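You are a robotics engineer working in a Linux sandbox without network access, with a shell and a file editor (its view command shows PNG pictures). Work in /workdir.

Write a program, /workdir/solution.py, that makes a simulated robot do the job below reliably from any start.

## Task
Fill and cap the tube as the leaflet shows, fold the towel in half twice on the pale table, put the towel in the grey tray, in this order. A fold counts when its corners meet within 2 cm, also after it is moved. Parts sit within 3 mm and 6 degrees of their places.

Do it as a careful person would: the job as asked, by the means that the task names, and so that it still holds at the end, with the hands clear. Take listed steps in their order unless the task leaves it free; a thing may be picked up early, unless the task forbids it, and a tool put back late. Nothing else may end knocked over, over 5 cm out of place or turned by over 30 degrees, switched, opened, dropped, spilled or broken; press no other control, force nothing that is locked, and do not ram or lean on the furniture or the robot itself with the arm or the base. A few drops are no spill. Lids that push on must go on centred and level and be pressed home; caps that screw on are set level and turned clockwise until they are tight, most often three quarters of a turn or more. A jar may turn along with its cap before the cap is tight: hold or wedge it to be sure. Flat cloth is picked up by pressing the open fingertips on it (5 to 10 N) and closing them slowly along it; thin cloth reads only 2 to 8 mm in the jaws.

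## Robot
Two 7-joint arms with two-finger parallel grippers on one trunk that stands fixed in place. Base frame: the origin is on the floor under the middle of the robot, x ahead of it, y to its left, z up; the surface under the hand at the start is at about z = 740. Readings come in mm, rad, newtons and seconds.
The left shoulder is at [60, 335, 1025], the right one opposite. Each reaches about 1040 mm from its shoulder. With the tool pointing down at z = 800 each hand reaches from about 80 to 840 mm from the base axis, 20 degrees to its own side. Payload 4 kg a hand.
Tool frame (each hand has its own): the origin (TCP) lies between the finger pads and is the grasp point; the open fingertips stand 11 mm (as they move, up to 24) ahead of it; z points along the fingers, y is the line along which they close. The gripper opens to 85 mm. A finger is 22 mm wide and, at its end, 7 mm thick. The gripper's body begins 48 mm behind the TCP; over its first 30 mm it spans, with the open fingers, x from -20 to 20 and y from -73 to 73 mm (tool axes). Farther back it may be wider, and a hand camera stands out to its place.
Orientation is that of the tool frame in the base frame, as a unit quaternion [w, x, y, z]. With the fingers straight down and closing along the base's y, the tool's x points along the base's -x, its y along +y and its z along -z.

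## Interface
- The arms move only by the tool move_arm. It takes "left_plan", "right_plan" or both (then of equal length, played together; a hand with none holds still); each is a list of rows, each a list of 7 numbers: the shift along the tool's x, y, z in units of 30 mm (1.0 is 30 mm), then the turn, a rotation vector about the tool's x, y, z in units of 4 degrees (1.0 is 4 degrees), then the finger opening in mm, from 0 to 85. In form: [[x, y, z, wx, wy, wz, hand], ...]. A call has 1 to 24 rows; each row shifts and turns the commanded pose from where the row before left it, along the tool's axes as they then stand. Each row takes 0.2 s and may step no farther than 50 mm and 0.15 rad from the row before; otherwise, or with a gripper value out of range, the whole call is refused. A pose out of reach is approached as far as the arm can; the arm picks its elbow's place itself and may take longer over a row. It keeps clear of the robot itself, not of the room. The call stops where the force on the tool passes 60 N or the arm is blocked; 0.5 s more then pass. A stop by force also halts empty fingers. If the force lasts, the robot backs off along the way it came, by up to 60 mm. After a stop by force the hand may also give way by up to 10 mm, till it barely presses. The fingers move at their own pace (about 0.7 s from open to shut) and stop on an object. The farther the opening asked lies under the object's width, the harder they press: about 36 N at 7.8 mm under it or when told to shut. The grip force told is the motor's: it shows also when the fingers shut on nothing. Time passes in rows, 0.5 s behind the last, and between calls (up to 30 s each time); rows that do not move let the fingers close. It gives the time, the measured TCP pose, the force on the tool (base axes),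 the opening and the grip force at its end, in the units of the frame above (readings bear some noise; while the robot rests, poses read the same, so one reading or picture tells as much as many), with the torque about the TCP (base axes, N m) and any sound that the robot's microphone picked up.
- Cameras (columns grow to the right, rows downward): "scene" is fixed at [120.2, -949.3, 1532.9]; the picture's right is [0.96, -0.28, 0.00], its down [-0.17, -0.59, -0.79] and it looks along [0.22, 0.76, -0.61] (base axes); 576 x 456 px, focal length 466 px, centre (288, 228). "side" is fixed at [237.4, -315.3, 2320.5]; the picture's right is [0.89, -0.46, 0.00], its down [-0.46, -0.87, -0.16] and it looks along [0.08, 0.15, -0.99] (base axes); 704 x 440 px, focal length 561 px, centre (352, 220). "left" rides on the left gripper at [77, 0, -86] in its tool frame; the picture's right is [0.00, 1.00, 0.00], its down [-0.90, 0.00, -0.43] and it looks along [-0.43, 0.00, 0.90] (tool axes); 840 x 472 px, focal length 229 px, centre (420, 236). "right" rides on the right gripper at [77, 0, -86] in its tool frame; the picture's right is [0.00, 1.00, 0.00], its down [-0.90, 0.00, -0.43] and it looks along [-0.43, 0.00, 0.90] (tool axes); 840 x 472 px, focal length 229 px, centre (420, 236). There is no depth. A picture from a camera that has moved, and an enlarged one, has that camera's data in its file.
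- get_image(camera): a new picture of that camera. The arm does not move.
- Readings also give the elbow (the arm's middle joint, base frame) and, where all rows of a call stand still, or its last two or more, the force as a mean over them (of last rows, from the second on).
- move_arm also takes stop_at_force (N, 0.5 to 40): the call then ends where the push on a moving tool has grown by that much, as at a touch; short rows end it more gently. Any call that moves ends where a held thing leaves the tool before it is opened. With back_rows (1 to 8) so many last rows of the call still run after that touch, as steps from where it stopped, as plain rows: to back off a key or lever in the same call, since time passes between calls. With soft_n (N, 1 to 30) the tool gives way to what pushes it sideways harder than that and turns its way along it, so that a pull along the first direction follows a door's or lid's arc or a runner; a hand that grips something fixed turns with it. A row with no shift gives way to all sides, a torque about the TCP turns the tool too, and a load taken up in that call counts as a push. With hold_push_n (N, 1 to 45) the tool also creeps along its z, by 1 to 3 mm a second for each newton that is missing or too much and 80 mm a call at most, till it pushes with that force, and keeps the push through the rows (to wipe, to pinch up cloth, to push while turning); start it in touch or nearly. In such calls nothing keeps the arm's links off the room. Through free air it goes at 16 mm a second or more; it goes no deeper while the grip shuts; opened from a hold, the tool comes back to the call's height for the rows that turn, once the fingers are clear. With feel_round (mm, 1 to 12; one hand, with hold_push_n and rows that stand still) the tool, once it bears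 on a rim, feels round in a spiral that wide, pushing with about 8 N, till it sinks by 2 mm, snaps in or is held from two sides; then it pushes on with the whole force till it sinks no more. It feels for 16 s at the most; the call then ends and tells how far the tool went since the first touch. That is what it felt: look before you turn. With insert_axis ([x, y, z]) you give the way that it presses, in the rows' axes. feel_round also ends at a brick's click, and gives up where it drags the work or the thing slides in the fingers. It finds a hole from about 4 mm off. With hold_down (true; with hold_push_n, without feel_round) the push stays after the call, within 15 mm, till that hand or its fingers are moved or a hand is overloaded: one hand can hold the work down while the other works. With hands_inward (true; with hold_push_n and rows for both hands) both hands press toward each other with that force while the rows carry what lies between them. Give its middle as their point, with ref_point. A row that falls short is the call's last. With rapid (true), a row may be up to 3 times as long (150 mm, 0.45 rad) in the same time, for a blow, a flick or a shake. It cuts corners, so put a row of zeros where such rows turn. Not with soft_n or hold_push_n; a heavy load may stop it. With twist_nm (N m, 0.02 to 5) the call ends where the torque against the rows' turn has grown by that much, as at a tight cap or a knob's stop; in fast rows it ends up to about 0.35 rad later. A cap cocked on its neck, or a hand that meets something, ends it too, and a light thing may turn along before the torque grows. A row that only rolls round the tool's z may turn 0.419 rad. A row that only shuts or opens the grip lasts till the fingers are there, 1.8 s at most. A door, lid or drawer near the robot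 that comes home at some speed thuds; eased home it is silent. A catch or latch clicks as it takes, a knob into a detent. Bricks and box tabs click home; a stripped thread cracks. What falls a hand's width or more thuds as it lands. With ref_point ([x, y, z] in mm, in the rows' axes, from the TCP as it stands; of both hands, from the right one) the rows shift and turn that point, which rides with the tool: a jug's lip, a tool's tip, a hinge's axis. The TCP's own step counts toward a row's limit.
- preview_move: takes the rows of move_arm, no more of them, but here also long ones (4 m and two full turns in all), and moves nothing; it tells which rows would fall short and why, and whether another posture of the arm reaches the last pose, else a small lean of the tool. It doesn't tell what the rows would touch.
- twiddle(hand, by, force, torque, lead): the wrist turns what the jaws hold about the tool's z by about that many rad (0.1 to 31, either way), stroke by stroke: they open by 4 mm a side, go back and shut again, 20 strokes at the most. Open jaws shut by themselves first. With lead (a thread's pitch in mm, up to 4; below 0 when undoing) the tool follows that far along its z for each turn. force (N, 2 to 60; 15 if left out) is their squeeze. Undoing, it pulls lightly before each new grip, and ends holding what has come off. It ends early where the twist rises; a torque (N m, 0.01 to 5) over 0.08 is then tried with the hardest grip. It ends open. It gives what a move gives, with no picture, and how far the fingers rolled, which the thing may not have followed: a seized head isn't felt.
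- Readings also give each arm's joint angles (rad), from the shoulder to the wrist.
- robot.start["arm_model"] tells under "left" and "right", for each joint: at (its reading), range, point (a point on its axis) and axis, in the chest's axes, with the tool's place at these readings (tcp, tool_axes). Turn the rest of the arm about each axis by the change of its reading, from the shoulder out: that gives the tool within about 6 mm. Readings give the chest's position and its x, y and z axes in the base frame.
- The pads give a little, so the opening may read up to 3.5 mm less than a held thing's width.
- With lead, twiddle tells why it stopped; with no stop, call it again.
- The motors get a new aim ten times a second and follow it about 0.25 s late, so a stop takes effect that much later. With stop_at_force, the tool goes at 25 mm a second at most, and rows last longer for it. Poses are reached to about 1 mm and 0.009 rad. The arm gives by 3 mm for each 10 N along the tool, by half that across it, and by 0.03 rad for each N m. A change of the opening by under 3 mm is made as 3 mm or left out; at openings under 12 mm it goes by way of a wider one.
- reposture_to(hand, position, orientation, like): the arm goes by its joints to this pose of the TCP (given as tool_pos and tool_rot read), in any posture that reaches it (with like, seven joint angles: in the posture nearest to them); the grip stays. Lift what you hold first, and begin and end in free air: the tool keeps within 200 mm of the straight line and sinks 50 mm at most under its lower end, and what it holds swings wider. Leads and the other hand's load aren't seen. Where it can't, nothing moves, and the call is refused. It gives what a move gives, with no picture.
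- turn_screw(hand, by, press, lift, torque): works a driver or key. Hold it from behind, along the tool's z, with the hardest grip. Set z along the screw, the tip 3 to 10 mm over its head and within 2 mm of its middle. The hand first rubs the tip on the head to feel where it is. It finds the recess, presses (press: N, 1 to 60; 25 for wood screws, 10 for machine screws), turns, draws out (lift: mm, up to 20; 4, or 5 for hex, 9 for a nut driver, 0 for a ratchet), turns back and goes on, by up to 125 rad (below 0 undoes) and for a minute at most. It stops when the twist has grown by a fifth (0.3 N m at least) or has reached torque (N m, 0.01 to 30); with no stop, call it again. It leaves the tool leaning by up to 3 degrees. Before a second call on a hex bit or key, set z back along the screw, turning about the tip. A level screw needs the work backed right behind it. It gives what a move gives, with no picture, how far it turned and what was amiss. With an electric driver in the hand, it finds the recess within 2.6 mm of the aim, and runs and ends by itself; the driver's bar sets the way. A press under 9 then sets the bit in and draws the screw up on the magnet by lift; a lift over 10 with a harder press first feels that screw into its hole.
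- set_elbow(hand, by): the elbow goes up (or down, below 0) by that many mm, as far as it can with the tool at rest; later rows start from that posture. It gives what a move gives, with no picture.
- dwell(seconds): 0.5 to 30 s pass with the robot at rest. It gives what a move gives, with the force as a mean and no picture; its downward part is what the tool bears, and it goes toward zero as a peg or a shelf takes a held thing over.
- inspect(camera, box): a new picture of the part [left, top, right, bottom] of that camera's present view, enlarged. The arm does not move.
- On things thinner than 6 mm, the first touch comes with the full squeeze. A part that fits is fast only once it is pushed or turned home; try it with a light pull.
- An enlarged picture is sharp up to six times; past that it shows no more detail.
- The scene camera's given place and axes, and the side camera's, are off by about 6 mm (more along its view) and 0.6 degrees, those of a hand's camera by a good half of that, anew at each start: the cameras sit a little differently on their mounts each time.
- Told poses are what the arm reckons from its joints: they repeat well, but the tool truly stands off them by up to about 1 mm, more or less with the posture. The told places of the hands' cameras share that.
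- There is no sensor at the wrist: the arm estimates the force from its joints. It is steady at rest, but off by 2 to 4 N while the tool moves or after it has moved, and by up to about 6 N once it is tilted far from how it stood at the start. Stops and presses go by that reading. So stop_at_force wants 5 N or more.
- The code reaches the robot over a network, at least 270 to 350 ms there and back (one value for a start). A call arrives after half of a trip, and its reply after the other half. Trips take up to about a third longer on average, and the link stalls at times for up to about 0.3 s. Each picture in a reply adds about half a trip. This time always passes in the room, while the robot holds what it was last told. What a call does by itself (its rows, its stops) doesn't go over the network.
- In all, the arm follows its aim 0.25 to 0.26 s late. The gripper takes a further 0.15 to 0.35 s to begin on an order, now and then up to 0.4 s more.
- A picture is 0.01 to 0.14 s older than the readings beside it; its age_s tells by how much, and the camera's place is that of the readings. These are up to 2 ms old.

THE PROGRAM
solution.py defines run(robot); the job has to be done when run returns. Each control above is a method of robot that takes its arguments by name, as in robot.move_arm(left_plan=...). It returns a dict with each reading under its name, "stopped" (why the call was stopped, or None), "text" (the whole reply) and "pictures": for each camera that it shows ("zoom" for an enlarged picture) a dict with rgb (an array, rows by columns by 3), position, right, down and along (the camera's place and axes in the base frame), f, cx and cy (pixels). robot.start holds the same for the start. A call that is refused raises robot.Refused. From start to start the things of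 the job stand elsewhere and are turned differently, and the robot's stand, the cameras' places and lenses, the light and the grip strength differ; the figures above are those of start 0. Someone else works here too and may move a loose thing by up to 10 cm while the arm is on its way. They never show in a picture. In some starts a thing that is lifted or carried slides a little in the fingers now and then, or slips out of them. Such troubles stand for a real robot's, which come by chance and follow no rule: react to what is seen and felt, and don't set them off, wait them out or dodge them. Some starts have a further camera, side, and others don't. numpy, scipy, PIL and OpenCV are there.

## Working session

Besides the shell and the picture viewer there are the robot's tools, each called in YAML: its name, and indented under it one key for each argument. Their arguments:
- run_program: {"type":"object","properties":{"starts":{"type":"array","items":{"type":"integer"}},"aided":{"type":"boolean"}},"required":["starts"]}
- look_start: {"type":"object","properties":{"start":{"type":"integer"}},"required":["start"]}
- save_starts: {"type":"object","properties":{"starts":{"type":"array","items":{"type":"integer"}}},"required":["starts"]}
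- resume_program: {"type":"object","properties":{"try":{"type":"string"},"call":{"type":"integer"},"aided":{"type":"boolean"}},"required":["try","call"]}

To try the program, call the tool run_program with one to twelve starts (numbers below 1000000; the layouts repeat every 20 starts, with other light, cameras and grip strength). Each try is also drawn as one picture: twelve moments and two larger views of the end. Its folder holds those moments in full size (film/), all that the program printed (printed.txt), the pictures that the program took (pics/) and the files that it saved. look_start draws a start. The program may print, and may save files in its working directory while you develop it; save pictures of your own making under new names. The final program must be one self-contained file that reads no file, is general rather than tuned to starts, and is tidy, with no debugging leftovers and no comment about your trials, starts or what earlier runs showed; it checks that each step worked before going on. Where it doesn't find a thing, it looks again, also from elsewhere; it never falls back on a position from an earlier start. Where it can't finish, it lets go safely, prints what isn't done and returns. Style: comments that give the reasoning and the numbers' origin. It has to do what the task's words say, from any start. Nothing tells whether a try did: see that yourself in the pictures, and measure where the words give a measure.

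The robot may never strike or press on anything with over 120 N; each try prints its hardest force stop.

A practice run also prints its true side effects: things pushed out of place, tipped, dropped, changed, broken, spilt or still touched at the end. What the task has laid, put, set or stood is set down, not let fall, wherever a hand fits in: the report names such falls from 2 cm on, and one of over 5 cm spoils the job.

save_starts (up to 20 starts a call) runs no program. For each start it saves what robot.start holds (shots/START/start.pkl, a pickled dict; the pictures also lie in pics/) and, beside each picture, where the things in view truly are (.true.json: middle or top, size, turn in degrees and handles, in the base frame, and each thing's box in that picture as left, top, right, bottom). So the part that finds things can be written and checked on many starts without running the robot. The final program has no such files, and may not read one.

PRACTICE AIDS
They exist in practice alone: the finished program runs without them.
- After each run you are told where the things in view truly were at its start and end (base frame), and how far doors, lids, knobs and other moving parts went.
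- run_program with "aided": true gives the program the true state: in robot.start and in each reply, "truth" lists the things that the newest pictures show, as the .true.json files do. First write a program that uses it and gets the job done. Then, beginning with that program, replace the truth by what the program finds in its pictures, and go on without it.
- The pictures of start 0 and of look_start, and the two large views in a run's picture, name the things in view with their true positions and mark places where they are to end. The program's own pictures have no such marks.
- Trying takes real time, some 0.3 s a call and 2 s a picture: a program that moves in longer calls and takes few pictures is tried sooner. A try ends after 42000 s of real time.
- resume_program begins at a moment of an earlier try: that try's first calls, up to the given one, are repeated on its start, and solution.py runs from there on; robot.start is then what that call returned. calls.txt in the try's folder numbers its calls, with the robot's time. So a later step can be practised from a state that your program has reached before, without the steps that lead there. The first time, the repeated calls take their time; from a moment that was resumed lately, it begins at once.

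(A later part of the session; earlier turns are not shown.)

```bash
cd /workdir && cat src/c_parts.py src/d_arms.py
```

```text
# ---------------------------------------------------------------- tube, shuttles and cap

BOARD = TABLE + 8  # the top of the board that the parts stand on
PARTS_LOW, PARTS_HIGH = np.array([150, -120]), np.array([800, 640])  # where parts are looked for


class Part:
    """A round thing, given by the middle of its foot and its axis. Parts that stand half off
    the board lean by up to 15 degrees. Sizes were measured in enlarged pictures."""

    def __init__(self, foot, axis=UP):
        self.foot, self.axis, self.seen = np.array(foot, float), unit(axis), 0.0

    @property
    def top(self):
        return self.foot + self.HEIGHT * self.axis

    @property
    def tilt(self):
        return angle_between(self.axis, UP)

    def outline(self, view, margin=0):
        """The pixels that the part covers in a picture."""
        rings = [Ring(view, None, centre, self.axis, radius + margin).points
                 for centre, radius in ((self.foot, self.RADIUS), (self.top, self.TOP_RADIUS))]
        hull = cv2.convexHull(np.int32(np.clip(view.pixels(np.vstack(rings)), -3000, 3000)))
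        return cv2.fillConvexPoly(np.zeros(view.rgb.shape[:2], np.uint8), hull, 1) > 0

    def fitted(self, views, height_spread=4.0, tilt_spread=8.0):
        """This part, shifted and tilted till its rings lie on the edges in the views."""
        def part(figures):
            return type(self)(self.foot + figures[:3], turn([*figures[3:], 0]) @ self.axis)

        from_above = [angle_between(view.eye - self.top, self.axis) < 8 for view in views]
        figures, shares = fit_rings(
            lambda f: [ring for view, whole in zip(views, from_above)
                       for ring in part(f).rings(view, 180 if whole else 100)],
            np.zeros(5), [10, 10, height_spread, tilt_spread, tilt_spread])
        result = part(figures)
        result.shares = shares.reshape(len(views), -1).mean(axis=0)
        result.seen = result.shares.min()
        return result


class Shuttle(Part):
    HEIGHT, RADIUS, TOP_RADIUS = 71.8, 31.7, 12.6  # the top is the middle of the cork's dome

    def rings(self, view, arc):
        return [Ring(view, "yellow", self.foot, self.axis, self.RADIUS, view.eye - self.foot, arc),
                Ring(view, "blue", self.top, view.eye - self.top, self.TOP_RADIUS, self.axis, arc)]


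class HeldShuttle(Shuttle):
    """Between the pads the cork is hidden and dark; the lower edge of its band still shows."""

    def rings(self, view, arc):
        side = view.eye - self.foot
        return [Ring(view, "yellow", self.foot, self.axis, self.RADIUS, side, arc),
                Ring(view, "green", self.foot + 58.8 * self.axis, self.axis, 13.3, side, 55)]


class Tube(Part):
    HEIGHT, RADIUS, TOP_RADIUS = 179.0, 37.5, 37.5

    def rings(self, view, arc):
        side = view.eye - self.foot
        return [Ring(view, "clear", self.top, self.axis, self.RADIUS, side, arc),
                Ring(view, "clear", self.foot + 2 * self.axis, self.axis, self.RADIUS, side, arc)]


class Cap(Part):
    HEIGHT, RADIUS, TOP_RADIUS = 9.0, 41.0, 41.0  # of the disc; the handle on it is 10 mm thick and ends at 27 mm

    def rings(self, view, arc):
        side = view.eye - self.foot
        off_axis = length(np.cross(side, self.axis))
        # The outline is the upper edge, but for the stretch where the camera sees the side.
        wall = np.degrees(np.arccos(self.RADIUS / max(off_axis, self.RADIUS + 0.1)))
        return [Ring(view, "blue", self.top, self.axis, self.RADIUS, -side, 180 - wall),
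                Ring(view, "blue", self.foot if wall > 10 else self.top, self.axis, self.RADIUS, side, max(wall, 10))]

    def bar_heading(self, view):
        """The way that the handle runs: most of the shading near the middle changes across it."""
        low = np.round(self.top[:2]) - 22
        patch = view.plan(view.logs[..., 2], self.top[2] + 14, low, low + 45)
        gx, gy = np.nan_to_num(np.gradient(cv2.GaussianBlur(patch, (0, 0), 0.8)))
        middle = np.hypot(*np.ogrid[-22:23, -22:23]) < 14
        return np.degrees(np.angle(((gx + 1j * gy)[middle] ** 2).sum())) / 2 + 90


def votes(view, channel, z, radius, faint):
    return ring_votes(view.plan(getattr(view, channel), z, PARTS_LOW, PARTS_HIGH), radius, faint)


def best_near(response, spot, radius, least=0):
    """The highest cell of a map of the parts' area within radius of a spot."""
    x, y = np.ogrid[PARTS_LOW[0]:PARTS_HIGH[0], PARTS_LOW[1]:PARTS_HIGH[1]]
    distance = np.hypot(x - spot[0], y - spot[1])
    near = np.where((least <= distance) & (distance <= radius), response, -np.inf)
    return PARTS_LOW + np.unravel_index(near.argmax(), near.shape)


def find_shuttles(view):
    """Yellow discs at the height of the board, each with a cork above it."""
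    skirts = votes(view, "yellow", BOARD, Shuttle.RADIUS, 0.08)
    corks = votes(view, "blue", BOARD + Shuttle.HEIGHT, Shuttle.TOP_RADIUS, 0.03)
    found = []
    for cell in np.argwhere((skirts == ndimage.maximum_filter(skirts, 61)) & (skirts > 0.4)):
        foot = at(PARTS_LOW + cell, BOARD)
        found.append(Shuttle(foot, at(best_near(corks, foot, 22) - foot[:2], Shuttle.HEIGHT)))
    return found


def find_fallen(view, known, board):
    """Shuttles that lie on their sides: yellow that no known part accounts for, with a cork
    about 50 mm from its middle."""
    yellow, cork_like = view.is_yellow.copy(), view.blue.copy()
    for part in known:
        yellow[part.outline(view, 5)] = False
        if isinstance(part, Shuttle):
            cork_like[part.outline(view, 3)] = np.nan
    skirts = view.plan(np.float32(yellow), TABLE + 30, PARTS_LOW, PARTS_HIGH, 0) > 0.5
    skirts = ndimage.binary_opening(ndimage.binary_closing(skirts, iterations=4), iterations=4)
    corks = ring_votes(view.plan(cork_like, TABLE + 16, PARTS_LOW, PARTS_HIGH), Shuttle.TOP_RADIUS, 0.03)
    found = []
    for cells in patches(skirts, PARTS_LOW):
        middle = cells.mean(axis=0)
        cork = best_near(corks, middle, 70, 35)
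        if len(cells) > 900 and corks[tuple(cork - PARTS_LOW)] > 0.35:
            under_cork, under_skirt = (BOARD if board.distance(p) < 0 else TABLE for p in (cork, middle + (middle - cork) / 2))
            top = view.on_level(view.pixels(at(cork, TABLE + 16)), under_cork + Shuttle.TOP_RADIUS)
            way = unit((top - view.on_level(view.pixels(at(middle, TABLE + 30)), under_skirt + 27))[:2])
            foot = at(top[:2] - 69.3 * way, under_skirt + 30.6)  # on the skirt's edge and the cork
            found.append(Shuttle(foot, top - foot))
    return found


def is_cap(view):
    """The cells of the map that lie well inside a patch of the cap's strong blue."""
    blue = np.minimum(view.blue - np.median(view.blue) - 0.4, view.logs[..., 2] - view.logs[..., 1] - 0.05)
    return ndimage.uniform_filter((view.plan(blue, BOARD + Cap.HEIGHT, PARTS_LOW, PARTS_HIGH, 0) > 0) * 1.0, 41) > 0.8


def find_cap(view):
    """The large blue disc at the height of the board, or None."""
    disc = votes(view, "blue", BOARD + Cap.HEIGHT, Cap.RADIUS, 0.1) * is_cap(view)
    return Cap(at(best_near(disc, PARTS_LOW, np.inf), BOARD)) if disc.max() > 0.35 else None


def find_tube(views):
    """Clear plastic greys the wood behind it, most along the rim and at the floor. Returns the
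    likeliest tube and its score: things that are no tube reach 0.7 at the most."""
    scores = []
    for view in views:
        feet = votes(view, "blue", BOARD + 2, Tube.RADIUS - 1, 0.03)
        feet[is_cap(view)] = 0
        rims = line_votes(view.plan(view.blue, BOARD + Tube.HEIGHT - 2, PARTS_LOW, PARTS_HIGH), Tube.RADIUS - 1.2, 0.015)
        # The floor lies under the rim, or up to 40 mm aside if the tube leans.
        scores.append((rims + np.maximum(ndimage.maximum_filter(feet, 9), ndimage.maximum_filter(feet, 81) - 0.1) / 2, feet))
    score, feet = max(scores, key=lambda pair: pair[0].max())
    rim = best_near(score, PARTS_LOW, np.inf)
    foot = best_near(feet, rim, 45)
    foot = foot if feet[tuple(foot - PARTS_LOW)] > 0.4 else rim
    return Tube(at(foot, BOARD), at(rim - foot, Tube.HEIGHT)), score.max()


def camera_mount(views):
    """How the hand's camera truly sits: the correction that makes views taken with the wrist
    turned different ways agree on where the shuttles' skirts and corks are."""
    sightings = [(view, part) for view in views
                 for part in (s.fitted([view], 0.1) for s in find_shuttles(view)) if part.seen > 0.6]
    if not sightings:
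        return np.zeros(6)
    feet = np.array([part.foot for _, part in sightings])
    same = np.linalg.norm(feet[:, None] - feet, axis=2) < 30
    marks = [(view, view.pixels([part.foot, part.top]), np.array([[part.foot[2]], [part.top[2]]]))
             for view, part in sightings]
    spread = np.array([3, 3, 5, 0.4, 0.4, 0.4])  # the stated error of a hand's camera

    def misfit(mount):
        for view in views:
            view.remount(mount)
        spots = np.array([view.on_level(pixels, z)[:, :2].ravel() for view, pixels, z in marks])
        means = same @ spots / same.sum(axis=1)[:, None]
        return np.concatenate([(spots - means).ravel() / 0.7, mount / spread])

    mount = least_squares(misfit, np.zeros(6), loss="soft_l1").x
    misfit(mount)
    return mount


class Box:
    """A rectangle on the table, its first side the long one."""

    def __init__(self, points):
        centre, size, angle = cv2.minAreaRect(np.float32(points))
        along = toward(angle if size[0] > size[1] else angle + 90)
        along = along if along[0] > 0 else -along
        self.centre, self.half = np.array(centre), np.array([max(size), min(size)]) / 2
        self.axes = np.array([along, [-along[1], along[0]]])

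    @property
    def corners(self):
        return self.centre + self.half * [[1, 1], [1, -1], [-1, -1], [-1, 1]] @ self.axes

    def distance(self, points):
        """From the outline; below 0 inside."""
        out = abs((np.asarray(points)[..., :2] - self.centre) @ self.axes.T) - self.half
        return np.linalg.norm(np.maximum(out, 0), axis=-1) + np.minimum(out.max(axis=-1), 0)


def patches(mask, low):
    """The cells of each connected patch of a map, the largest patch first."""
    labels, count = ndimage.label(mask)
    sizes = np.bincount(labels.ravel())[1:]
    return [np.argwhere(labels == i + 1) + low for i in np.argsort(-sizes)[:6]]


def find_board(view):
    """Wood that is browner than the pale table, in a patch of about 310 by 190 mm, or None."""
    red, green, blue = np.moveaxis(view.plan(view.logs, BOARD, PARTS_LOW, PARTS_HIGH), -1, 0)
    warmth = red - green - np.nanmedian(red - green)
    brown = (warmth > 0.09) & (warmth < 0.45) & (green - blue > 0.15)
    brown = ndimage.binary_closing(ndimage.binary_opening(brown, iterations=2), iterations=3)
    boxes = (Box(cells) for cells in patches(brown, PARTS_LOW))
    return next((box for box in boxes if abs(box.half - [155, 95]).max() < 15), None)


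# ---------------------------------------------------------------- arms

SHOULDER = {"left": np.array([60.0, 335, 1025]), "right": np.array([60.0, -335, 1025])}
WRIST, UPPER_ARM, FOREARM = 309.0, 421.0, 314.0  # from the arm model


def box_points(*spans):
    return np.stack(np.meshgrid(*(np.linspace(a, b, 5) for a, b in spans)), -1).reshape(-1, 3)


# The hand in its own axes: half-open fingers, linkage, body, the camera and the block opposite.
HAND_SHAPE = np.vstack([box_points((-11, 11), (-36, 36), (-20, 20)),
                        box_points((-20, 20), (-73, 73), (-85, -20)),
                        box_points((-40, 40), (-42, 42), (-200, -85)),
                        box_points((60, 112), (-22, 22), (-125, -82)),
                        box_points((-56, -28), (-18, 18), (-115, -82))])


def strain(hand, pose):
    """0 for a pose that the arm takes with ease. It grows as the elbow nears its fold stop (at
    241 mm from shoulder to wrist) or its full stretch, and as the upper arm nears the vertical,
    where the shoulder's joints wind up."""
    wrist = pose.p - WRIST * pose.axes[:, 2] - SHOULDER[hand]
    span = length(wrist)
    lift = np.arccos(np.clip((UPPER_ARM ** 2 + span ** 2 - FOREARM ** 2) / (2 * UPPER_ARM * span), -1, 1))
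    upper_arm = np.degrees(np.arcsin(wrist[2] / span) + lift)
    return max(0, 275 - span) / 10 + max(0, span - 690) / 10 + max(0, upper_arm - 85) / 10


class Arms:
    """The robot, moved by poses instead of rows."""

    def __init__(self, robot):
        self.robot, self.now = robot, robot.start
        self.yaw = {hand: 0.0 for hand in HANDS}
        self.opening = {hand: 85.0 for hand in HANDS}
        self.mount = {hand: np.zeros(6) for hand in HANDS}

    def pose(self, hand):
        w, x, y, z = self.now[hand + "_tool_rot"]
        pose = Pose.of(self.now[hand + "_tool_pos"], Rotation.from_quat([x, y, z, w]).as_matrix(), self.yaw[hand])
        self.yaw[hand] = pose.yaw
        return pose

    def width(self, hand):
        return self.now[hand + "_grip_width"]

    def look(self, camera):
        return View(self.robot.get_image(camera=camera)["pictures"][camera], self.mount.get(camera, np.zeros(6)))

    def enlarge(self, hand, view, points, margin):
        """A closer look at the part of a hand's present view that holds these points."""
        around = np.array(points)[:, None] + margin * np.vstack([view.axes.T[:2], -view.axes.T[:2]])
        pixels = view.pixels(around.reshape(-1, 3))
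        size = np.array(view.rgb.shape[1::-1])
        box = [*np.clip(pixels.min(axis=0), 0, size - 40), *np.clip(pixels.max(axis=0), 40, size)]
        return View(self.robot.inspect(camera=hand, box=[int(v) for v in box])["pictures"]["zoom"], self.mount[hand])

    def play(self, rows, **options):
        """Runs rows for one or both hands; True if none was stopped."""
        count = len(next(iter(rows.values())))
        for first in range(0, count, 24):
            plans = {hand + "_plan": plan[first:first + 24] for hand, plan in rows.items()}
            self.now = self.robot.move_arm(**plans, **options)
            for hand in rows:
                self.pose(hand)
            if self.now["stopped"] or "out of reach" in self.now["text"]:
                return False
        return True

    def move(self, ways, step=45.0, **options):
        """Takes each hand in ways through its pose or list of poses, in step with the other,
        at `step` mm a row at most. True if they got there."""
        ways = {hand: way if isinstance(way, list) else [way] for hand, way in ways.items()}
        last = {hand: self.pose(hand) for hand in ways}
        rows = {hand: [] for hand in ways}
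        for leg in range(max(map(len, ways.values()))):
            legs = {hand: (last[hand], way[min(leg, len(way) - 1)]) for hand, way in ways.items()}
            # A row may turn by 8.6 degrees.
            count = int(max(max(length(b.p - a.p) / step, np.hypot(b.yaw - a.yaw, length(b.lean - a.lean)) / 7.5)
                            for a, b in legs.values())) + 1
            for hand, (start, end) in legs.items():
                for i in range(1, count + 1):
                    a, b = last[hand], start.mix(end, i / count)
                    twist = Rotation.from_matrix(a.axes.T @ b.axes).as_rotvec(degrees=True)
                    rows[hand].append([float(v) for v in (*a.to_tool(b.p) / 30, *twist / 4, self.opening[hand])])
                    last[hand] = b
        done = self.play(rows, **options)
        if done:
            self.yaw.update({hand: last[hand].yaw for hand in ways})
        return done

    def go(self, hand, way, step=45.0):
        """A move through free air, which has to succeed."""
        if not self.move({hand: way}, step):
            if "left the tool" in (self.now["stopped"] or ""):
                raise Dropped()
            raise Failed(f"the {hand} hand was stopped on its way")

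    def raise_elbow(self, hand):
        """Moves leave the elbow swung out a little more each time, in the end as far as the
        wall. Right above the line from shoulder to wrist it is out of everything's way."""
        pose = self.pose(hand)
        sideways = unit(np.cross(pose.p - WRIST * pose.axes[:, 2] - SHOULDER[hand], UP))
        if abs((self.now[hand + "_elbow"] - SHOULDER[hand]) @ sideways) > 70:
            self.now = self.robot.set_elbow(hand=hand, by=200)

    def settle(self, hand, pose):
        """Goes to a pose, then takes out the millimetre or two that a long move leaves."""
        for _ in range(3):
            self.go(hand, pose, 30)
            if length(self.pose(hand).p - pose.p) < 0.6:
                break

    def fingers(self, hands, openings, **options):
        for hand in hands:
            self.opening[hand] = openings[-1]
        return self.play({hand: [[0.0] * 6 + [float(o)] for o in openings] for hand in hands}, **options)
```

```bash
cd /workdir && cat src/e_tube.py
```

```text
# ---------------------------------------------------------------- filling and capping the tube

CAMERA = np.array([77.0, 0, -86])  # in the tool's axes
NEST = 26.5  # how much higher each shuttle sits than the one under it
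FLOOR = 3.5  # the thickness of the tube's floor


class TubeJob:
    """The left hand's part of the work."""

    def __init__(self, arms):
        self.arms, self.board, self.tube = arms, None, None
        self.shuttles, self.cap = [], None  # as last seen standing or lying about
        self.count = 0  # of the shuttles in the tube
        self.height_known = False

    # -- looking

    def hover(self, spot, z, yaw, lean=(0, 0)):
        """Takes the camera over a spot, with the TCP at height z, and looks."""
        pose = Pose(at(spot, z), yaw, lean)
        pose = pose.but(by=-(pose.axes @ CAMERA)[:2])
        while strain("left", pose) > 0.5 and pose.p[0] < 450:
            pose = pose.but(by=(10, 0))
        here = self.arms.pose("left")
        self.arms.go("left", [here.but(z=max(here.p[2], min(z, 985))), pose])
        self.arms.raise_elbow("left")
        return self.arms.look("left")

    def lookouts(self):
        """Places over and around the board to look from, each with the wrist's yaw."""
        return [(self.board.centre + np.array(offset) @ self.board.axes, yaw) for offset, yaw in
                (((-10, 0), 10), ((60, -70), 100), ((100, -20), 190), ((150, 90), 200), ((0, 110), 240), ((30, -160), 120))]

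    def survey(self):
        """Looks with the wrist turned three ways, which also shows how the camera sits."""
        self.board = find_board(self.arms.look("left")) or find_board(self.hover((400, 230), 1120, 10))
        if self.board is None:
            raise Failed("the board with the tube was not found")
        views = [self.hover(spot, 1020, yaw) for spot, yaw in self.lookouts()[:3]]
        self.arms.mount["left"] = camera_mount(views)
        note('mount', self.arms.mount["left"])
        self.board = next(filter(None, map(find_board, views[::-1])), self.board)
        self.tube = find_tube(views)[0]
        self.locate_tube(190)
        views[2].remount(self.arms.mount["left"])
        self.shuttles, self.cap = self.standing(views[2]), find_cap(views[2])

    def standing(self, view):
        found = [s.fitted([view]) for s in find_shuttles(view) if length((s.foot - self.tube.foot)[:2]) > 55]
        return [s for s in found if s.shares[0] > 0.3 and s.tilt < 30]

    def loose_shuttles(self, view):
        """From afar a standing shuttle may pass for a fallen one, so those are asked for last."""
        return self.standing(view) or find_fallen(view, [self.tube], self.board)

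    def measure_shuttle(self, view, expected):
        """The shuttle at or near the expected one, from close by; None if there is none."""
        def off(shuttle):
            return length((shuttle.foot + shuttle.top - expected.foot - expected.top)[:2]) / 2

        standing = self.standing(view)
        for guess in sorted((s for s in standing if off(s) < 130), key=off):
            if off(guess) > 40 and expected.tilt > 45:
                break
            shuttle = guess.fitted([self.arms.enlarge("left", view, [guess.foot, guess.top], 45)], 1.5)
            note('shuttle', shuttle)
            if shuttle.seen > 0.5:
                return shuttle
            standing.remove(guess)
        fallen = [s for s in find_fallen(view, standing + [self.tube], self.board) if off(s) < 130]
        note('fallen', *fallen)
        return min(fallen, key=off, default=None)

    def look_for(self, find):
        """Goes from one lookout to the next till find(view) gives something."""
        lookouts = self.lookouts()
        for spot, yaw in lookouts[2:] + lookouts[1::-1]:
            found = find(self.hover(spot, 1020, yaw))
            if found:
                return found
        return None

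    def measure_tube(self, view, guess):
        """Measures the tube near a guess and counts what is in it. False unless the rim shows."""
        close = self.arms.enlarge("left", view, [guess.top, guess.foot], 55)
        tube = guess.fitted([close]) if guess.tilt > 5 else guess
        if tube.tilt < 5:
            # Upright, it stands on the board as long as its middle is over it.
            ground = BOARD if self.board.distance(tube.top) < 0 else TABLE
            tube = Tube(at(tube.top, ground)).fitted([close], 1.5 if self.height_known else 8, 0.01)
            if not self.height_known and tube.shares[0] > 0.6:
                # The rim's size tells the camera's height, which turning the wrist hardly shows.
                self.arms.mount["left"][:3] += (ground - tube.foot[2]) * UP @ close.axes
                self.height_known = True
                note('dz', ground - tube.foot[2])
            tube.foot[2] = ground
        note('tube', tube)
        if tube.shares[0] < 0.45:
            return False
        self.tube = tube
        # The top shuttle looks a tenth larger with each one under it.
        tops = [Shuttle(self.seat(n), tube.axis).fitted([close], 1.5, 3).shares for n in range(4)]
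        scores = [1.7] + [2 * skirt + cork for skirt, cork in tops]
        self.count = int(np.argmax(scores))
        note('count', self.count, np.array(scores))
        return True

    def seat(self, under):
        """Where the foot of a shuttle sits in the tube, with so many under it."""
        return self.tube.foot + (FLOOR + NEST * under) * self.tube.axis

    def locate_tube(self, yaw, lean=(0, 0), z=1000):
        """Measures the tube from right above, where its rim shows best. If it is not where it
        was, goes where the picture suggests, then round about."""
        last = self.tube.top[:2]
        for spot in [last] + [last + 80 * toward(a) for a in (180, 90, 270, 0)]:
            view = self.hover(spot, z, yaw, lean)
            if spot is last and self.measure_tube(view, self.tube):
                return
            guess, score = find_tube([view])
            note('search', guess, score)
            if score > 0.62:
                view = self.hover(guess.top, z, yaw, lean)
                guess, score = find_tube([view])
                if score > 0.62 and self.measure_tube(view, guess):
                    return
        raise Failed("the tube was not found")

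    # -- taking

    def clearance(self, pose, taking):
        """Between the hand and the parts, each taken for a cylinder, but for the one at `taking`."""
        def from_part(part):
            points = pose.to_base(HAND_SHAPE) - part.foot
            along = points @ part.axis
            beside = np.linalg.norm(points - along[:, None] * part.axis, axis=1) - part.RADIUS
            return np.max([beside, along - part.HEIGHT - (0 if part is self.tube else 15), -along], axis=0).min()

        parts = [self.tube] + [p for p in self.shuttles + [self.cap] if p and length(p.top - taking) > 35]
        return min(map(from_part, parts))

    def easiest(self, poses):
        """The best of these poses to take something by, and its cost."""
        def cost(pose):
            return (strain("left", pose) + strain("left", pose.but(by=(0, 0, 100))) + length(pose.lean) / 15
                    + max(0, 15 - self.clearance(pose, pose.p)) / 2 + abs(pose.yaw - 150) / 60)

        return min(poses, key=cost)

    def from_above(self, point, axis, yaws, leans):
        """The hand leans only about its closing line, so that the pads stay flat on the thing
        and do not twist it."""
        return self.easiest([Pose.of(point, swing(UP, axis) @ Pose(point, yaw).axes @ turn([0, lean, 0]), yaw)
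                             for yaw in yaws for lean in leans])

    def over(self, grasp, opening, lowest=0):
        """Brings the open hand 75 mm above a grasp, by way of the height that clears the tube."""
        self.arms.opening["left"] = opening
        here = self.arms.pose("left")
        high = self.tube.top[2] + 50
        if length((here.p - grasp.p)[:2]) > 25 or abs(here.yaw - grasp.yaw) > 10:
            self.arms.go("left", [here.but(z=max(high, here.p[2])), grasp.but(z=high)])
            self.arms.raise_elbow("left")
        self.arms.go("left", grasp.but(z=max(grasp.p[2] + 75, lowest)))
        return self.arms.look("left")

    def across_cork(self, shuttle, yaw, lean=0):
        """The grasp of a fallen shuttle, the fingers leaning toward its skirt. Their tips pass
        the middle of the cork by 7 mm, or as far as the ground lets them."""
        pose = Pose(shuttle.top - 2 * shuttle.axis, yaw, -lean * unit(shuttle.axis[:2]))
        past = min(8, (Shuttle.TOP_RADIUS - 1.5 - 11 * np.sin(np.radians(lean))) / np.cos(np.radians(lean)))
        return pose.but(by=(past - finger_reach(25)) * pose.axes[:, 2])

    def shuttle_grasp(self, shuttle, yaws):
        if shuttle.tilt < 45:
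            # With the TCP about level with the cork's crown, the pads lie on its straight side.
            # The last shuttle is held higher, so that the hand can bring it down to its seat.
            point = shuttle.top + (14 if self.count == 3 else 10) * shuttle.axis
            return self.from_above(point, shuttle.axis, yaws, np.arange(-25, 26, 5))
        yaw = heading(shuttle.axis) % 180
        return self.easiest([self.across_cork(shuttle, y) for y in (yaw, yaw + 180) if 5 < y < 300 and min(abs(y - np.array(yaws))) < 45])

    def approach(self, shuttle):
        """Looks at a shuttle from above its grasp till it is found where it was expected.
        Returns the shuttle and the grasp, or None twice."""
        for _ in range(4):
            grasp = self.shuttle_grasp(shuttle, np.arange(15, 271, 15))
            expected, shuttle = shuttle, self.measure_shuttle(self.over(grasp, 55, 890), shuttle)
            if shuttle is None:
                break
            if length(shuttle.top - expected.top) < 15 and angle_between(shuttle.axis, expected.axis) < 20:
                return shuttle, self.shuttle_grasp(shuttle, [grasp.yaw])
        return None, None

    def take_cork(self, shuttle, grasp):
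        """Returns the shuttle in the tool's axes; raises Dropped if it isn't between the pads."""
        note('grasp', grasp.p, grasp.yaw, grasp.lean, self.clearance(grasp, shuttle.top), strain('left', grasp))
        self.arms.opening["left"] = 55 if shuttle.tilt < 45 else 45
        self.arms.go("left", grasp.but(by=(0, 0, 35)), 25)
        self.arms.move({"left": grasp}, 10, stop_at_force=10)
        if self.arms.pose("left").p[2] < grasp.p[2] + 4:
            self.arms.fingers(["left"], [17])
        if not 20.5 < self.arms.width("left") < 29:
            raise Dropped()
        grasp = self.arms.pose("left")
        return HeldShuttle(grasp.to_tool(shuttle.foot), shuttle.axis @ grasp.axes)

    def set_down(self, pose, opening):
        """Lowers what is held to a pose, or till it touches, lets go and rises."""
        self.arms.go("left", pose.but(by=(0, 0, 15)), 25)
        self.arms.move({"left": pose}, 4, stop_at_force=6)
        self.arms.fingers(["left"], [opening])
        self.arms.go("left", self.arms.pose("left").but(by=(0, 0, 70)), 20)

    def righting(self, foot, way):
        """For a shuttle that lies with its skirt toward the heading `way`: the grasp, and the
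        pose that stands it on foot. The hand has to swing by the 105 degrees that the shuttle
        lies from upright. Turning the wrist round in between keeps it on the robot's right of
        the shuttle both times, away from the wall."""
        lying = Shuttle(at(foot[:2] + 35 * toward(way), foot[2] + 30.6), at(-69.3 * toward(way), -18))
        grasp = self.across_cork(lying, way + 180, 40)
        stand = Pose(foot, way, 65 * toward(way))
        return lying, grasp, stand.but(by=-stand.axes @ grasp.to_tool(lying.foot))

    def stand_shuttle(self, shuttle, grasp):
        """Lays a fallen shuttle where there is room for a leaning hand, and stands it up there."""
        if self.clearance(grasp, shuttle.top) < 5 and length((shuttle.top - self.tube.foot)[:2]) < 160:
            self.move_tube(self.free_spot(self.tube.foot, Tube.RADIUS, shuttle))
            return

        def room(place):
            lying, *poses = self.righting(*place)
            crowd = [length((p.foot - place[0])[:2]) - 110 for p in self.shuttles + [self.cap, self.tube] if p]
            return min(30, *crowd, *(self.clearance(pose, shuttle.top) - 20 * strain("left", pose) for pose in poses)) - abs(place[1] - 80) / 10

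        spots = [at(self.board.centre + np.array([a, b]) @ self.board.axes, BOARD) for a in range(-90, 91, 20) for b in (-40, 0, 40)]
        foot, way = max(((spot, way) for spot in spots for way in (50, 65, 80, 95, 110)), key=room)
        lying = self.righting(foot, way)[0]
        note('righting', foot, way, room((foot, way)))
        held = self.take_cork(shuttle, grasp)
        down = self.across_cork(lying, way if held.foot[0] < 0 else way + 180)
        high = self.tube.top[2] + 70
        self.arms.go("left", [grasp.but(z=high), down.but(z=high)], 35)
        self.set_down(down.but(by=(0, 0, 2)), 45)
        shuttle = self.measure_shuttle(self.over(self.across_cork(lying, way + 180), 55, 890), lying)
        if shuttle is None or angle_between(shuttle.axis, lying.axis) > 25 or length(shuttle.top - lying.top) > 25:
            return
        grasp = self.across_cork(shuttle, heading(shuttle.axis) % 360, 40)
        self.arms.go("left", grasp.but(z=890))
        held = self.take_cork(shuttle, grasp)
        stand = self.righting(foot, way)[2]
        self.arms.go("left", [grasp.but(z=890), grasp.but(z=high, lean=(0, 0)), stand.but(z=high + 40, lean=(0, 0)), stand.but(z=high)], 35)
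        self.set_down(self.placing(held, foot + 2 * UP), 45)
        note('stood')
        self.arms.go("left", [stand.but(z=high), stand.but(z=high + 40, lean=(0, 0))])

    def in_hand(self, held, least=0):
        """Measures a held part anew, as things may slide in the fingers; a change under `least`
        is taken for an error. Returns the part and the enlarged picture."""
        pose, view = self.arms.pose("left"), self.arms.look("left")
        part = type(held)(pose.to_base(held.foot), pose.axes @ held.axis)
        close = self.arms.enlarge("left", view, [part.foot, part.top], 55)
        tries = (type(held)(part.foot - slid * UP, part.axis).fitted([close]) for slid in (0, 8))
        part = max(tries, key=lambda p: p.shares.sum())
        note('inhand', part)
        if self.arms.width("left") < self.arms.opening["left"] + 3:
            raise Dropped()
        if part.shares[0] > 0.3 and length(pose.to_tool(part.foot) - held.foot) > least:
            held = type(held)(pose.to_tool(part.foot), part.axis @ pose.axes)
        return held, close

    def placing(self, held, foot, axis=UP):
        """The pose, nearest to the present one, that has the held part's foot and axis there."""
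        here = self.arms.pose("left")
        axes = swing(here.axes @ held.axis, axis) @ here.axes
        return Pose.of(foot - axes @ held.foot, axes, here.yaw)

    def carry_to_tube(self, held, gap):
        """Carries a part to `gap` above the rim. Returns it as it is then held."""
        here = self.arms.pose("left")
        upright = self.placing(held, at(here.to_base(held.foot), self.tube.top[2] + 35))
        # The way bends away from the shoulder once the part is above the shuttles.
        out = upright.but(p=[max(upright.p[0], min(380, self.tube.top[0] - 130))])
        self.arms.go("left", [here.but(by=(0, 0, 20)), upright.but(z=max(upright.p[2] - 90, here.p[2] + 20)), out], 35)
        for _ in range(3):
            self.locate_tube(upright.yaw, upright.lean, upright.p[2])
            held = self.in_hand(held)[0]
            self.arms.settle("left", self.placing(held, self.tube.top + 25 * self.tube.axis, self.tube.axis))
            self.arms.settle("left", self.placing(held, self.tube.top + gap * self.tube.axis, self.tube.axis))
            # Part and rim side by side in one picture share the camera's errors. The rim
            # behind the cap's edge pulls that 3 mm aside.
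            held, close = self.in_hand(held, 5 if isinstance(held, Cap) else 0)
            tube = self.tube.fitted([close], 1, 0.01)
            note('rim', tube)
            if tube.shares[0] > 0.2:
                self.tube = tube if tube.shares[0] > 0.6 else self.tube
                return held
        raise Failed("the tube was not found under the hand")

    def insert_shuttle(self, held):
        """Lowers the shuttle on the tube's axis till it sits on the others, or as deep as the
        hand fits: its knuckles meet the rim when the TCP is 13 mm under it."""
        axis = self.tube.axis
        pose = self.placing(held, self.seat(self.count), axis)
        pose = pose.but(by=axis * max(0, (self.tube.top - pose.p) @ axis - 10))
        self.arms.go("left", pose.but(by=axis * ((self.arms.pose("left").p - pose.p) @ axis)))
        self.arms.go("left", pose.but(by=12 * axis), 20)
        self.arms.settle("left", pose)
        note('release', pose.p, self.arms.pose("left").p)
        self.arms.fingers(["left"], [32])
        if self.arms.width("left") < 30.5 or length((pose.p - self.tube.top)[:2]) > 5:
            # Off the axis, the open fingers may wedge in the mouth and take the tube along.
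            pose = pose.but(p=self.tube.top[:2], by=3 * UP)
            self.arms.go("left", pose, 4)
        self.arms.go("left", pose.but(by=60 * axis), 25)

    def fill(self):
        for _ in range(12):
            if not self.shuttles:
                self.locate_tube(np.clip(self.arms.yaw["left"], 100, 200))
                if self.count == 4:
                    return
                self.shuttles = self.look_for(self.loose_shuttles)
                if not self.shuttles:
                    break
            # The standing ones go first, which makes room for the fallen.
            shuttle = min(self.shuttles, key=lambda s: (s.tilt > 45, length(s.foot - self.tube.foot)))
            self.shuttles.remove(shuttle)
            try:
                shuttle, grasp = self.approach(shuttle)
                if shuttle and shuttle.tilt < 45:
                    held = self.take_cork(shuttle, grasp)
                    if DROP: devdrop(self)
                    self.insert_shuttle(self.carry_to_tube(held, 6))
                    self.count += 1
                    note('inserted', self.count)
                    continue
                if shuttle:
                    self.stand_shuttle(shuttle, grasp)
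            except Dropped:
                note('LOST', self.arms.now['stopped'])
                self.withdraw()
            self.shuttles = []
        raise Failed("not all four shuttles are in the tube")

    def withdraw(self, opening=55):
        self.arms.fingers(["left"], [opening])
        here = self.arms.pose("left")
        self.arms.go("left", [here.but(z=max(here.p[2], 1000)), here.but(z=max(here.p[2], 1000), lean=(0, 0))])

    def free_spot(self, near, radius, shunned=None):
        """The nearest place where a round thing stands level and clear of the other parts."""
        spots = near[:2] + np.mgrid[-200:201:4, -200:201:4].reshape(2, -1).T
        edge = self.board.distance(spots)
        cost = np.linalg.norm(spots - near[:2], axis=1) + 200 * (edge > 0) + 3 * np.maximum(0, 420 - spots[:, 0])
        cost[abs(edge) < radius + 6] = np.inf
        for other in self.shuttles + [self.cap, shunned]:
            if other:
                gap = 75 if other is shunned else 25
                cost += 9 * np.maximum(0, radius + other.RADIUS + gap - np.linalg.norm(spots - (other.foot + other.top)[:2] / 2, axis=1))
        return at(spots[cost.argmin()], BOARD if edge[cost.argmin()] < 0 else TABLE)

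    def move_tube(self, spot):
        """Takes the tube by its rim and stands it on a spot."""
        self.arms.opening["left"] = 85
        self.locate_tube(150)
        tube = self.tube
        # The pads close along any lean, so they set the tube straight in the hand.
        yaw = (heading(tube.axis) - 90 - 100) % 180 + 100 if tube.tilt > 5 else 150
        grasp = Pose.of(tube.top - 12 * tube.axis, swing(UP, tube.axis) @ Pose(tube.top, yaw).axes, yaw)
        self.arms.settle("left", grasp.but(by=45 * tube.axis))
        if self.arms.move({"left": grasp}, 10, stop_at_force=6) and self.arms.fingers(["left"], [72]) and self.arms.width("left") > 73:
            note('tube gripped')
            grasp = self.arms.pose("left")
            held = Tube(grasp.to_tool(tube.foot), tube.axis @ grasp.axes)
            lift = 20 if length(spot - tube.foot) < 80 else 95  # a long way leads over the shuttles
            self.arms.move({"left": [grasp.but(by=(0, 0, lift)), self.placing(held, spot + lift * UP)]}, 15)
            self.tube = Tube(spot)
            self.set_down(self.placing(held, spot - 3 * UP), 85)
        else:
            self.withdraw(85)
        self.locate_tube(yaw)

    def stand_tube(self):
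        """A tube that leans off the board's edge could not take the cap's push."""
        for _ in range(3):
            if self.tube.tilt < 5:
                return
            self.move_tube(self.free_spot(self.tube.foot, Tube.RADIUS))
        raise Failed("the tube does not stand upright")

    def take_cap(self):
        """Takes the cap by its handle; returns it in the tool's axes, or None."""
        view = self.hover(self.cap.foot + [40, 0, 0], 980, 150)
        for _ in range(4):
            cap = self.cap = find_cap(view)
            if cap is None:
                return None
            close = self.arms.enlarge("left", view, [cap.foot], 55)
            edge = self.board.distance(cap.foot)
            # It can only lean where it overhangs the board's edge.
            cap = cap.fitted([close], 2) if -5 < edge < Cap.RADIUS else Cap(at(cap.foot, BOARD if edge < 0 else TABLE)).fitted([close], 1, 0.01)
            bar = cap.bar_heading(close)
            note('cap', cap, bar, edge)
            # The fingertips come to 3 mm above the disc.
            grasp = self.from_above(cap.top + 28 * cap.axis, cap.axis, [y for y in (bar - 180, bar, bar + 180) if 10 < y < 290], [-10, 0, 10])
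            if length(self.arms.pose("left").p - grasp.p) < 85:
                break
            view = self.over(grasp, 40)
        else:
            return None
        note('grasp', grasp.p, grasp.yaw, grasp.lean, self.clearance(grasp, grasp.p), strain('left', grasp))
        self.arms.go("left", grasp.but(by=(0, 0, 25)), 20)
        self.arms.move({"left": grasp}, 10, stop_at_force=10)
        self.arms.fingers(["left"], [0])
        grasp = self.arms.pose("left")
        return Cap(grasp.to_tool(cap.foot), cap.axis @ grasp.axes) if 6 < self.arms.width("left") < 14 else None

    def hook_cap(self, held):
        """Set down flat, the cap jams on the rim unless it is true to a millimetre. So one edge
        goes down outside the rim first, is drawn in against it, and the rest swings level."""
        rim = self.tube.top
        level = self.placing(held, rim)
        side = unit(level.axes[:, 1] * [1, 1, 0])
        hook = rim + Tube.RADIUS * side

        def tilted(angle, out, up):
            tilt = turn(angle * np.cross(UP, side))
            return Pose.of(hook + tilt @ (level.p - hook) + out * side + up * UP, tilt @ level.axes, level.yaw)

        self.arms.settle("left", tilted(7, 4, 5))
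        self.arms.go("left", [tilted(7, 4, -3), tilted(7, -1.5, -3.5), tilted(3.5, -1.5, -3.5), tilted(0, -1, -3.5), tilted(0, 0, -4)], 2)
        note('levelled')

    def press_cap(self, held, forces):
        """Pushes harder and harder till the cap clicks; more would only drag the tube about.
        Returns whether it clicked, and how far its edge then was under the rim."""
        for force in forces:
            self.arms.fingers(["left"], [0] * 4, hold_push_n=force)
            sunk = self.tube.top[2] - self.arms.pose("left").to_base(held.foot)[2]
            clicked = "snap" in self.arms.now["text"]
            note('push', force, clicked, sunk)
            if clicked or not -3 < sunk < 18:
                break
        self.arms.fingers(["left"], [0] * 4, hold_push_n=2)
        note('eased')
        return clicked, sunk

    def put_cap_on(self):
        for _ in range(5):
            self.cap = self.cap or self.look_for(find_cap)
            if self.cap is None:
                break
            try:
                held = self.take_cap()
                if held and self.seat_cap(held):
                    return
            except Dropped:
                pass
            note('LOST', self.arms.now['stopped'])
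            self.withdraw()
            self.cap = None
        raise Failed("the cap is not on the tube")

    def seat_cap(self, held):
        for _ in range(3):
            held = self.carry_to_tube(held, 25)
            self.hook_cap(held)
            clicked, sunk = self.press_cap(held, (10, 18, 26))
            if not clicked and -3 < sunk < 18:
                # If it is cocked in the mouth, it levels itself when the fingers let go.
                self.arms.fingers(["left"], [25])
                self.arms.fingers(["left"], [0])
                clicked, sunk = self.press_cap(held, (10, 18, 26, 35, 45))
            if clicked:
                self.arms.fingers(["left"], [30])
                note('open')
                self.arms.go("left", self.arms.pose("left").but(by=(0, 0, 60)), 20)
                return True
            self.arms.go("left", self.placing(held, at(self.arms.pose("left").to_base(held.foot), self.tube.top[2] + 30)), 10)
        raise Failed("the cap did not click home")

    def run(self):
        self.survey()
        self.stand_tube()
        self.fill()
        self.stand_tube()
        self.put_cap_on()
        self.hover(self.tube.top, 1030, self.arms.yaw['left'])
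        note('end')


def devdrop(self):
    global DROP
    DROP -= 1
    if DROP: return
    here = self.arms.pose("left")
    self.arms.go("left", [here.but(by=(0, 0, 30)), here.but(by=(0, 0, 130), lean=(12, 9))])
    self.arms.fingers(["left"], [50])
    raise Dropped()


def job(robot):
    global DROP
    arms = Arms(robot)
    DROP = int(robot.start['left_tool_pos'][0] * 10) % 4
    note('drop', DROP)
    arms.go("right", Pose([400, -400, 1080], -10))
    TubeJob(arms).run()
```

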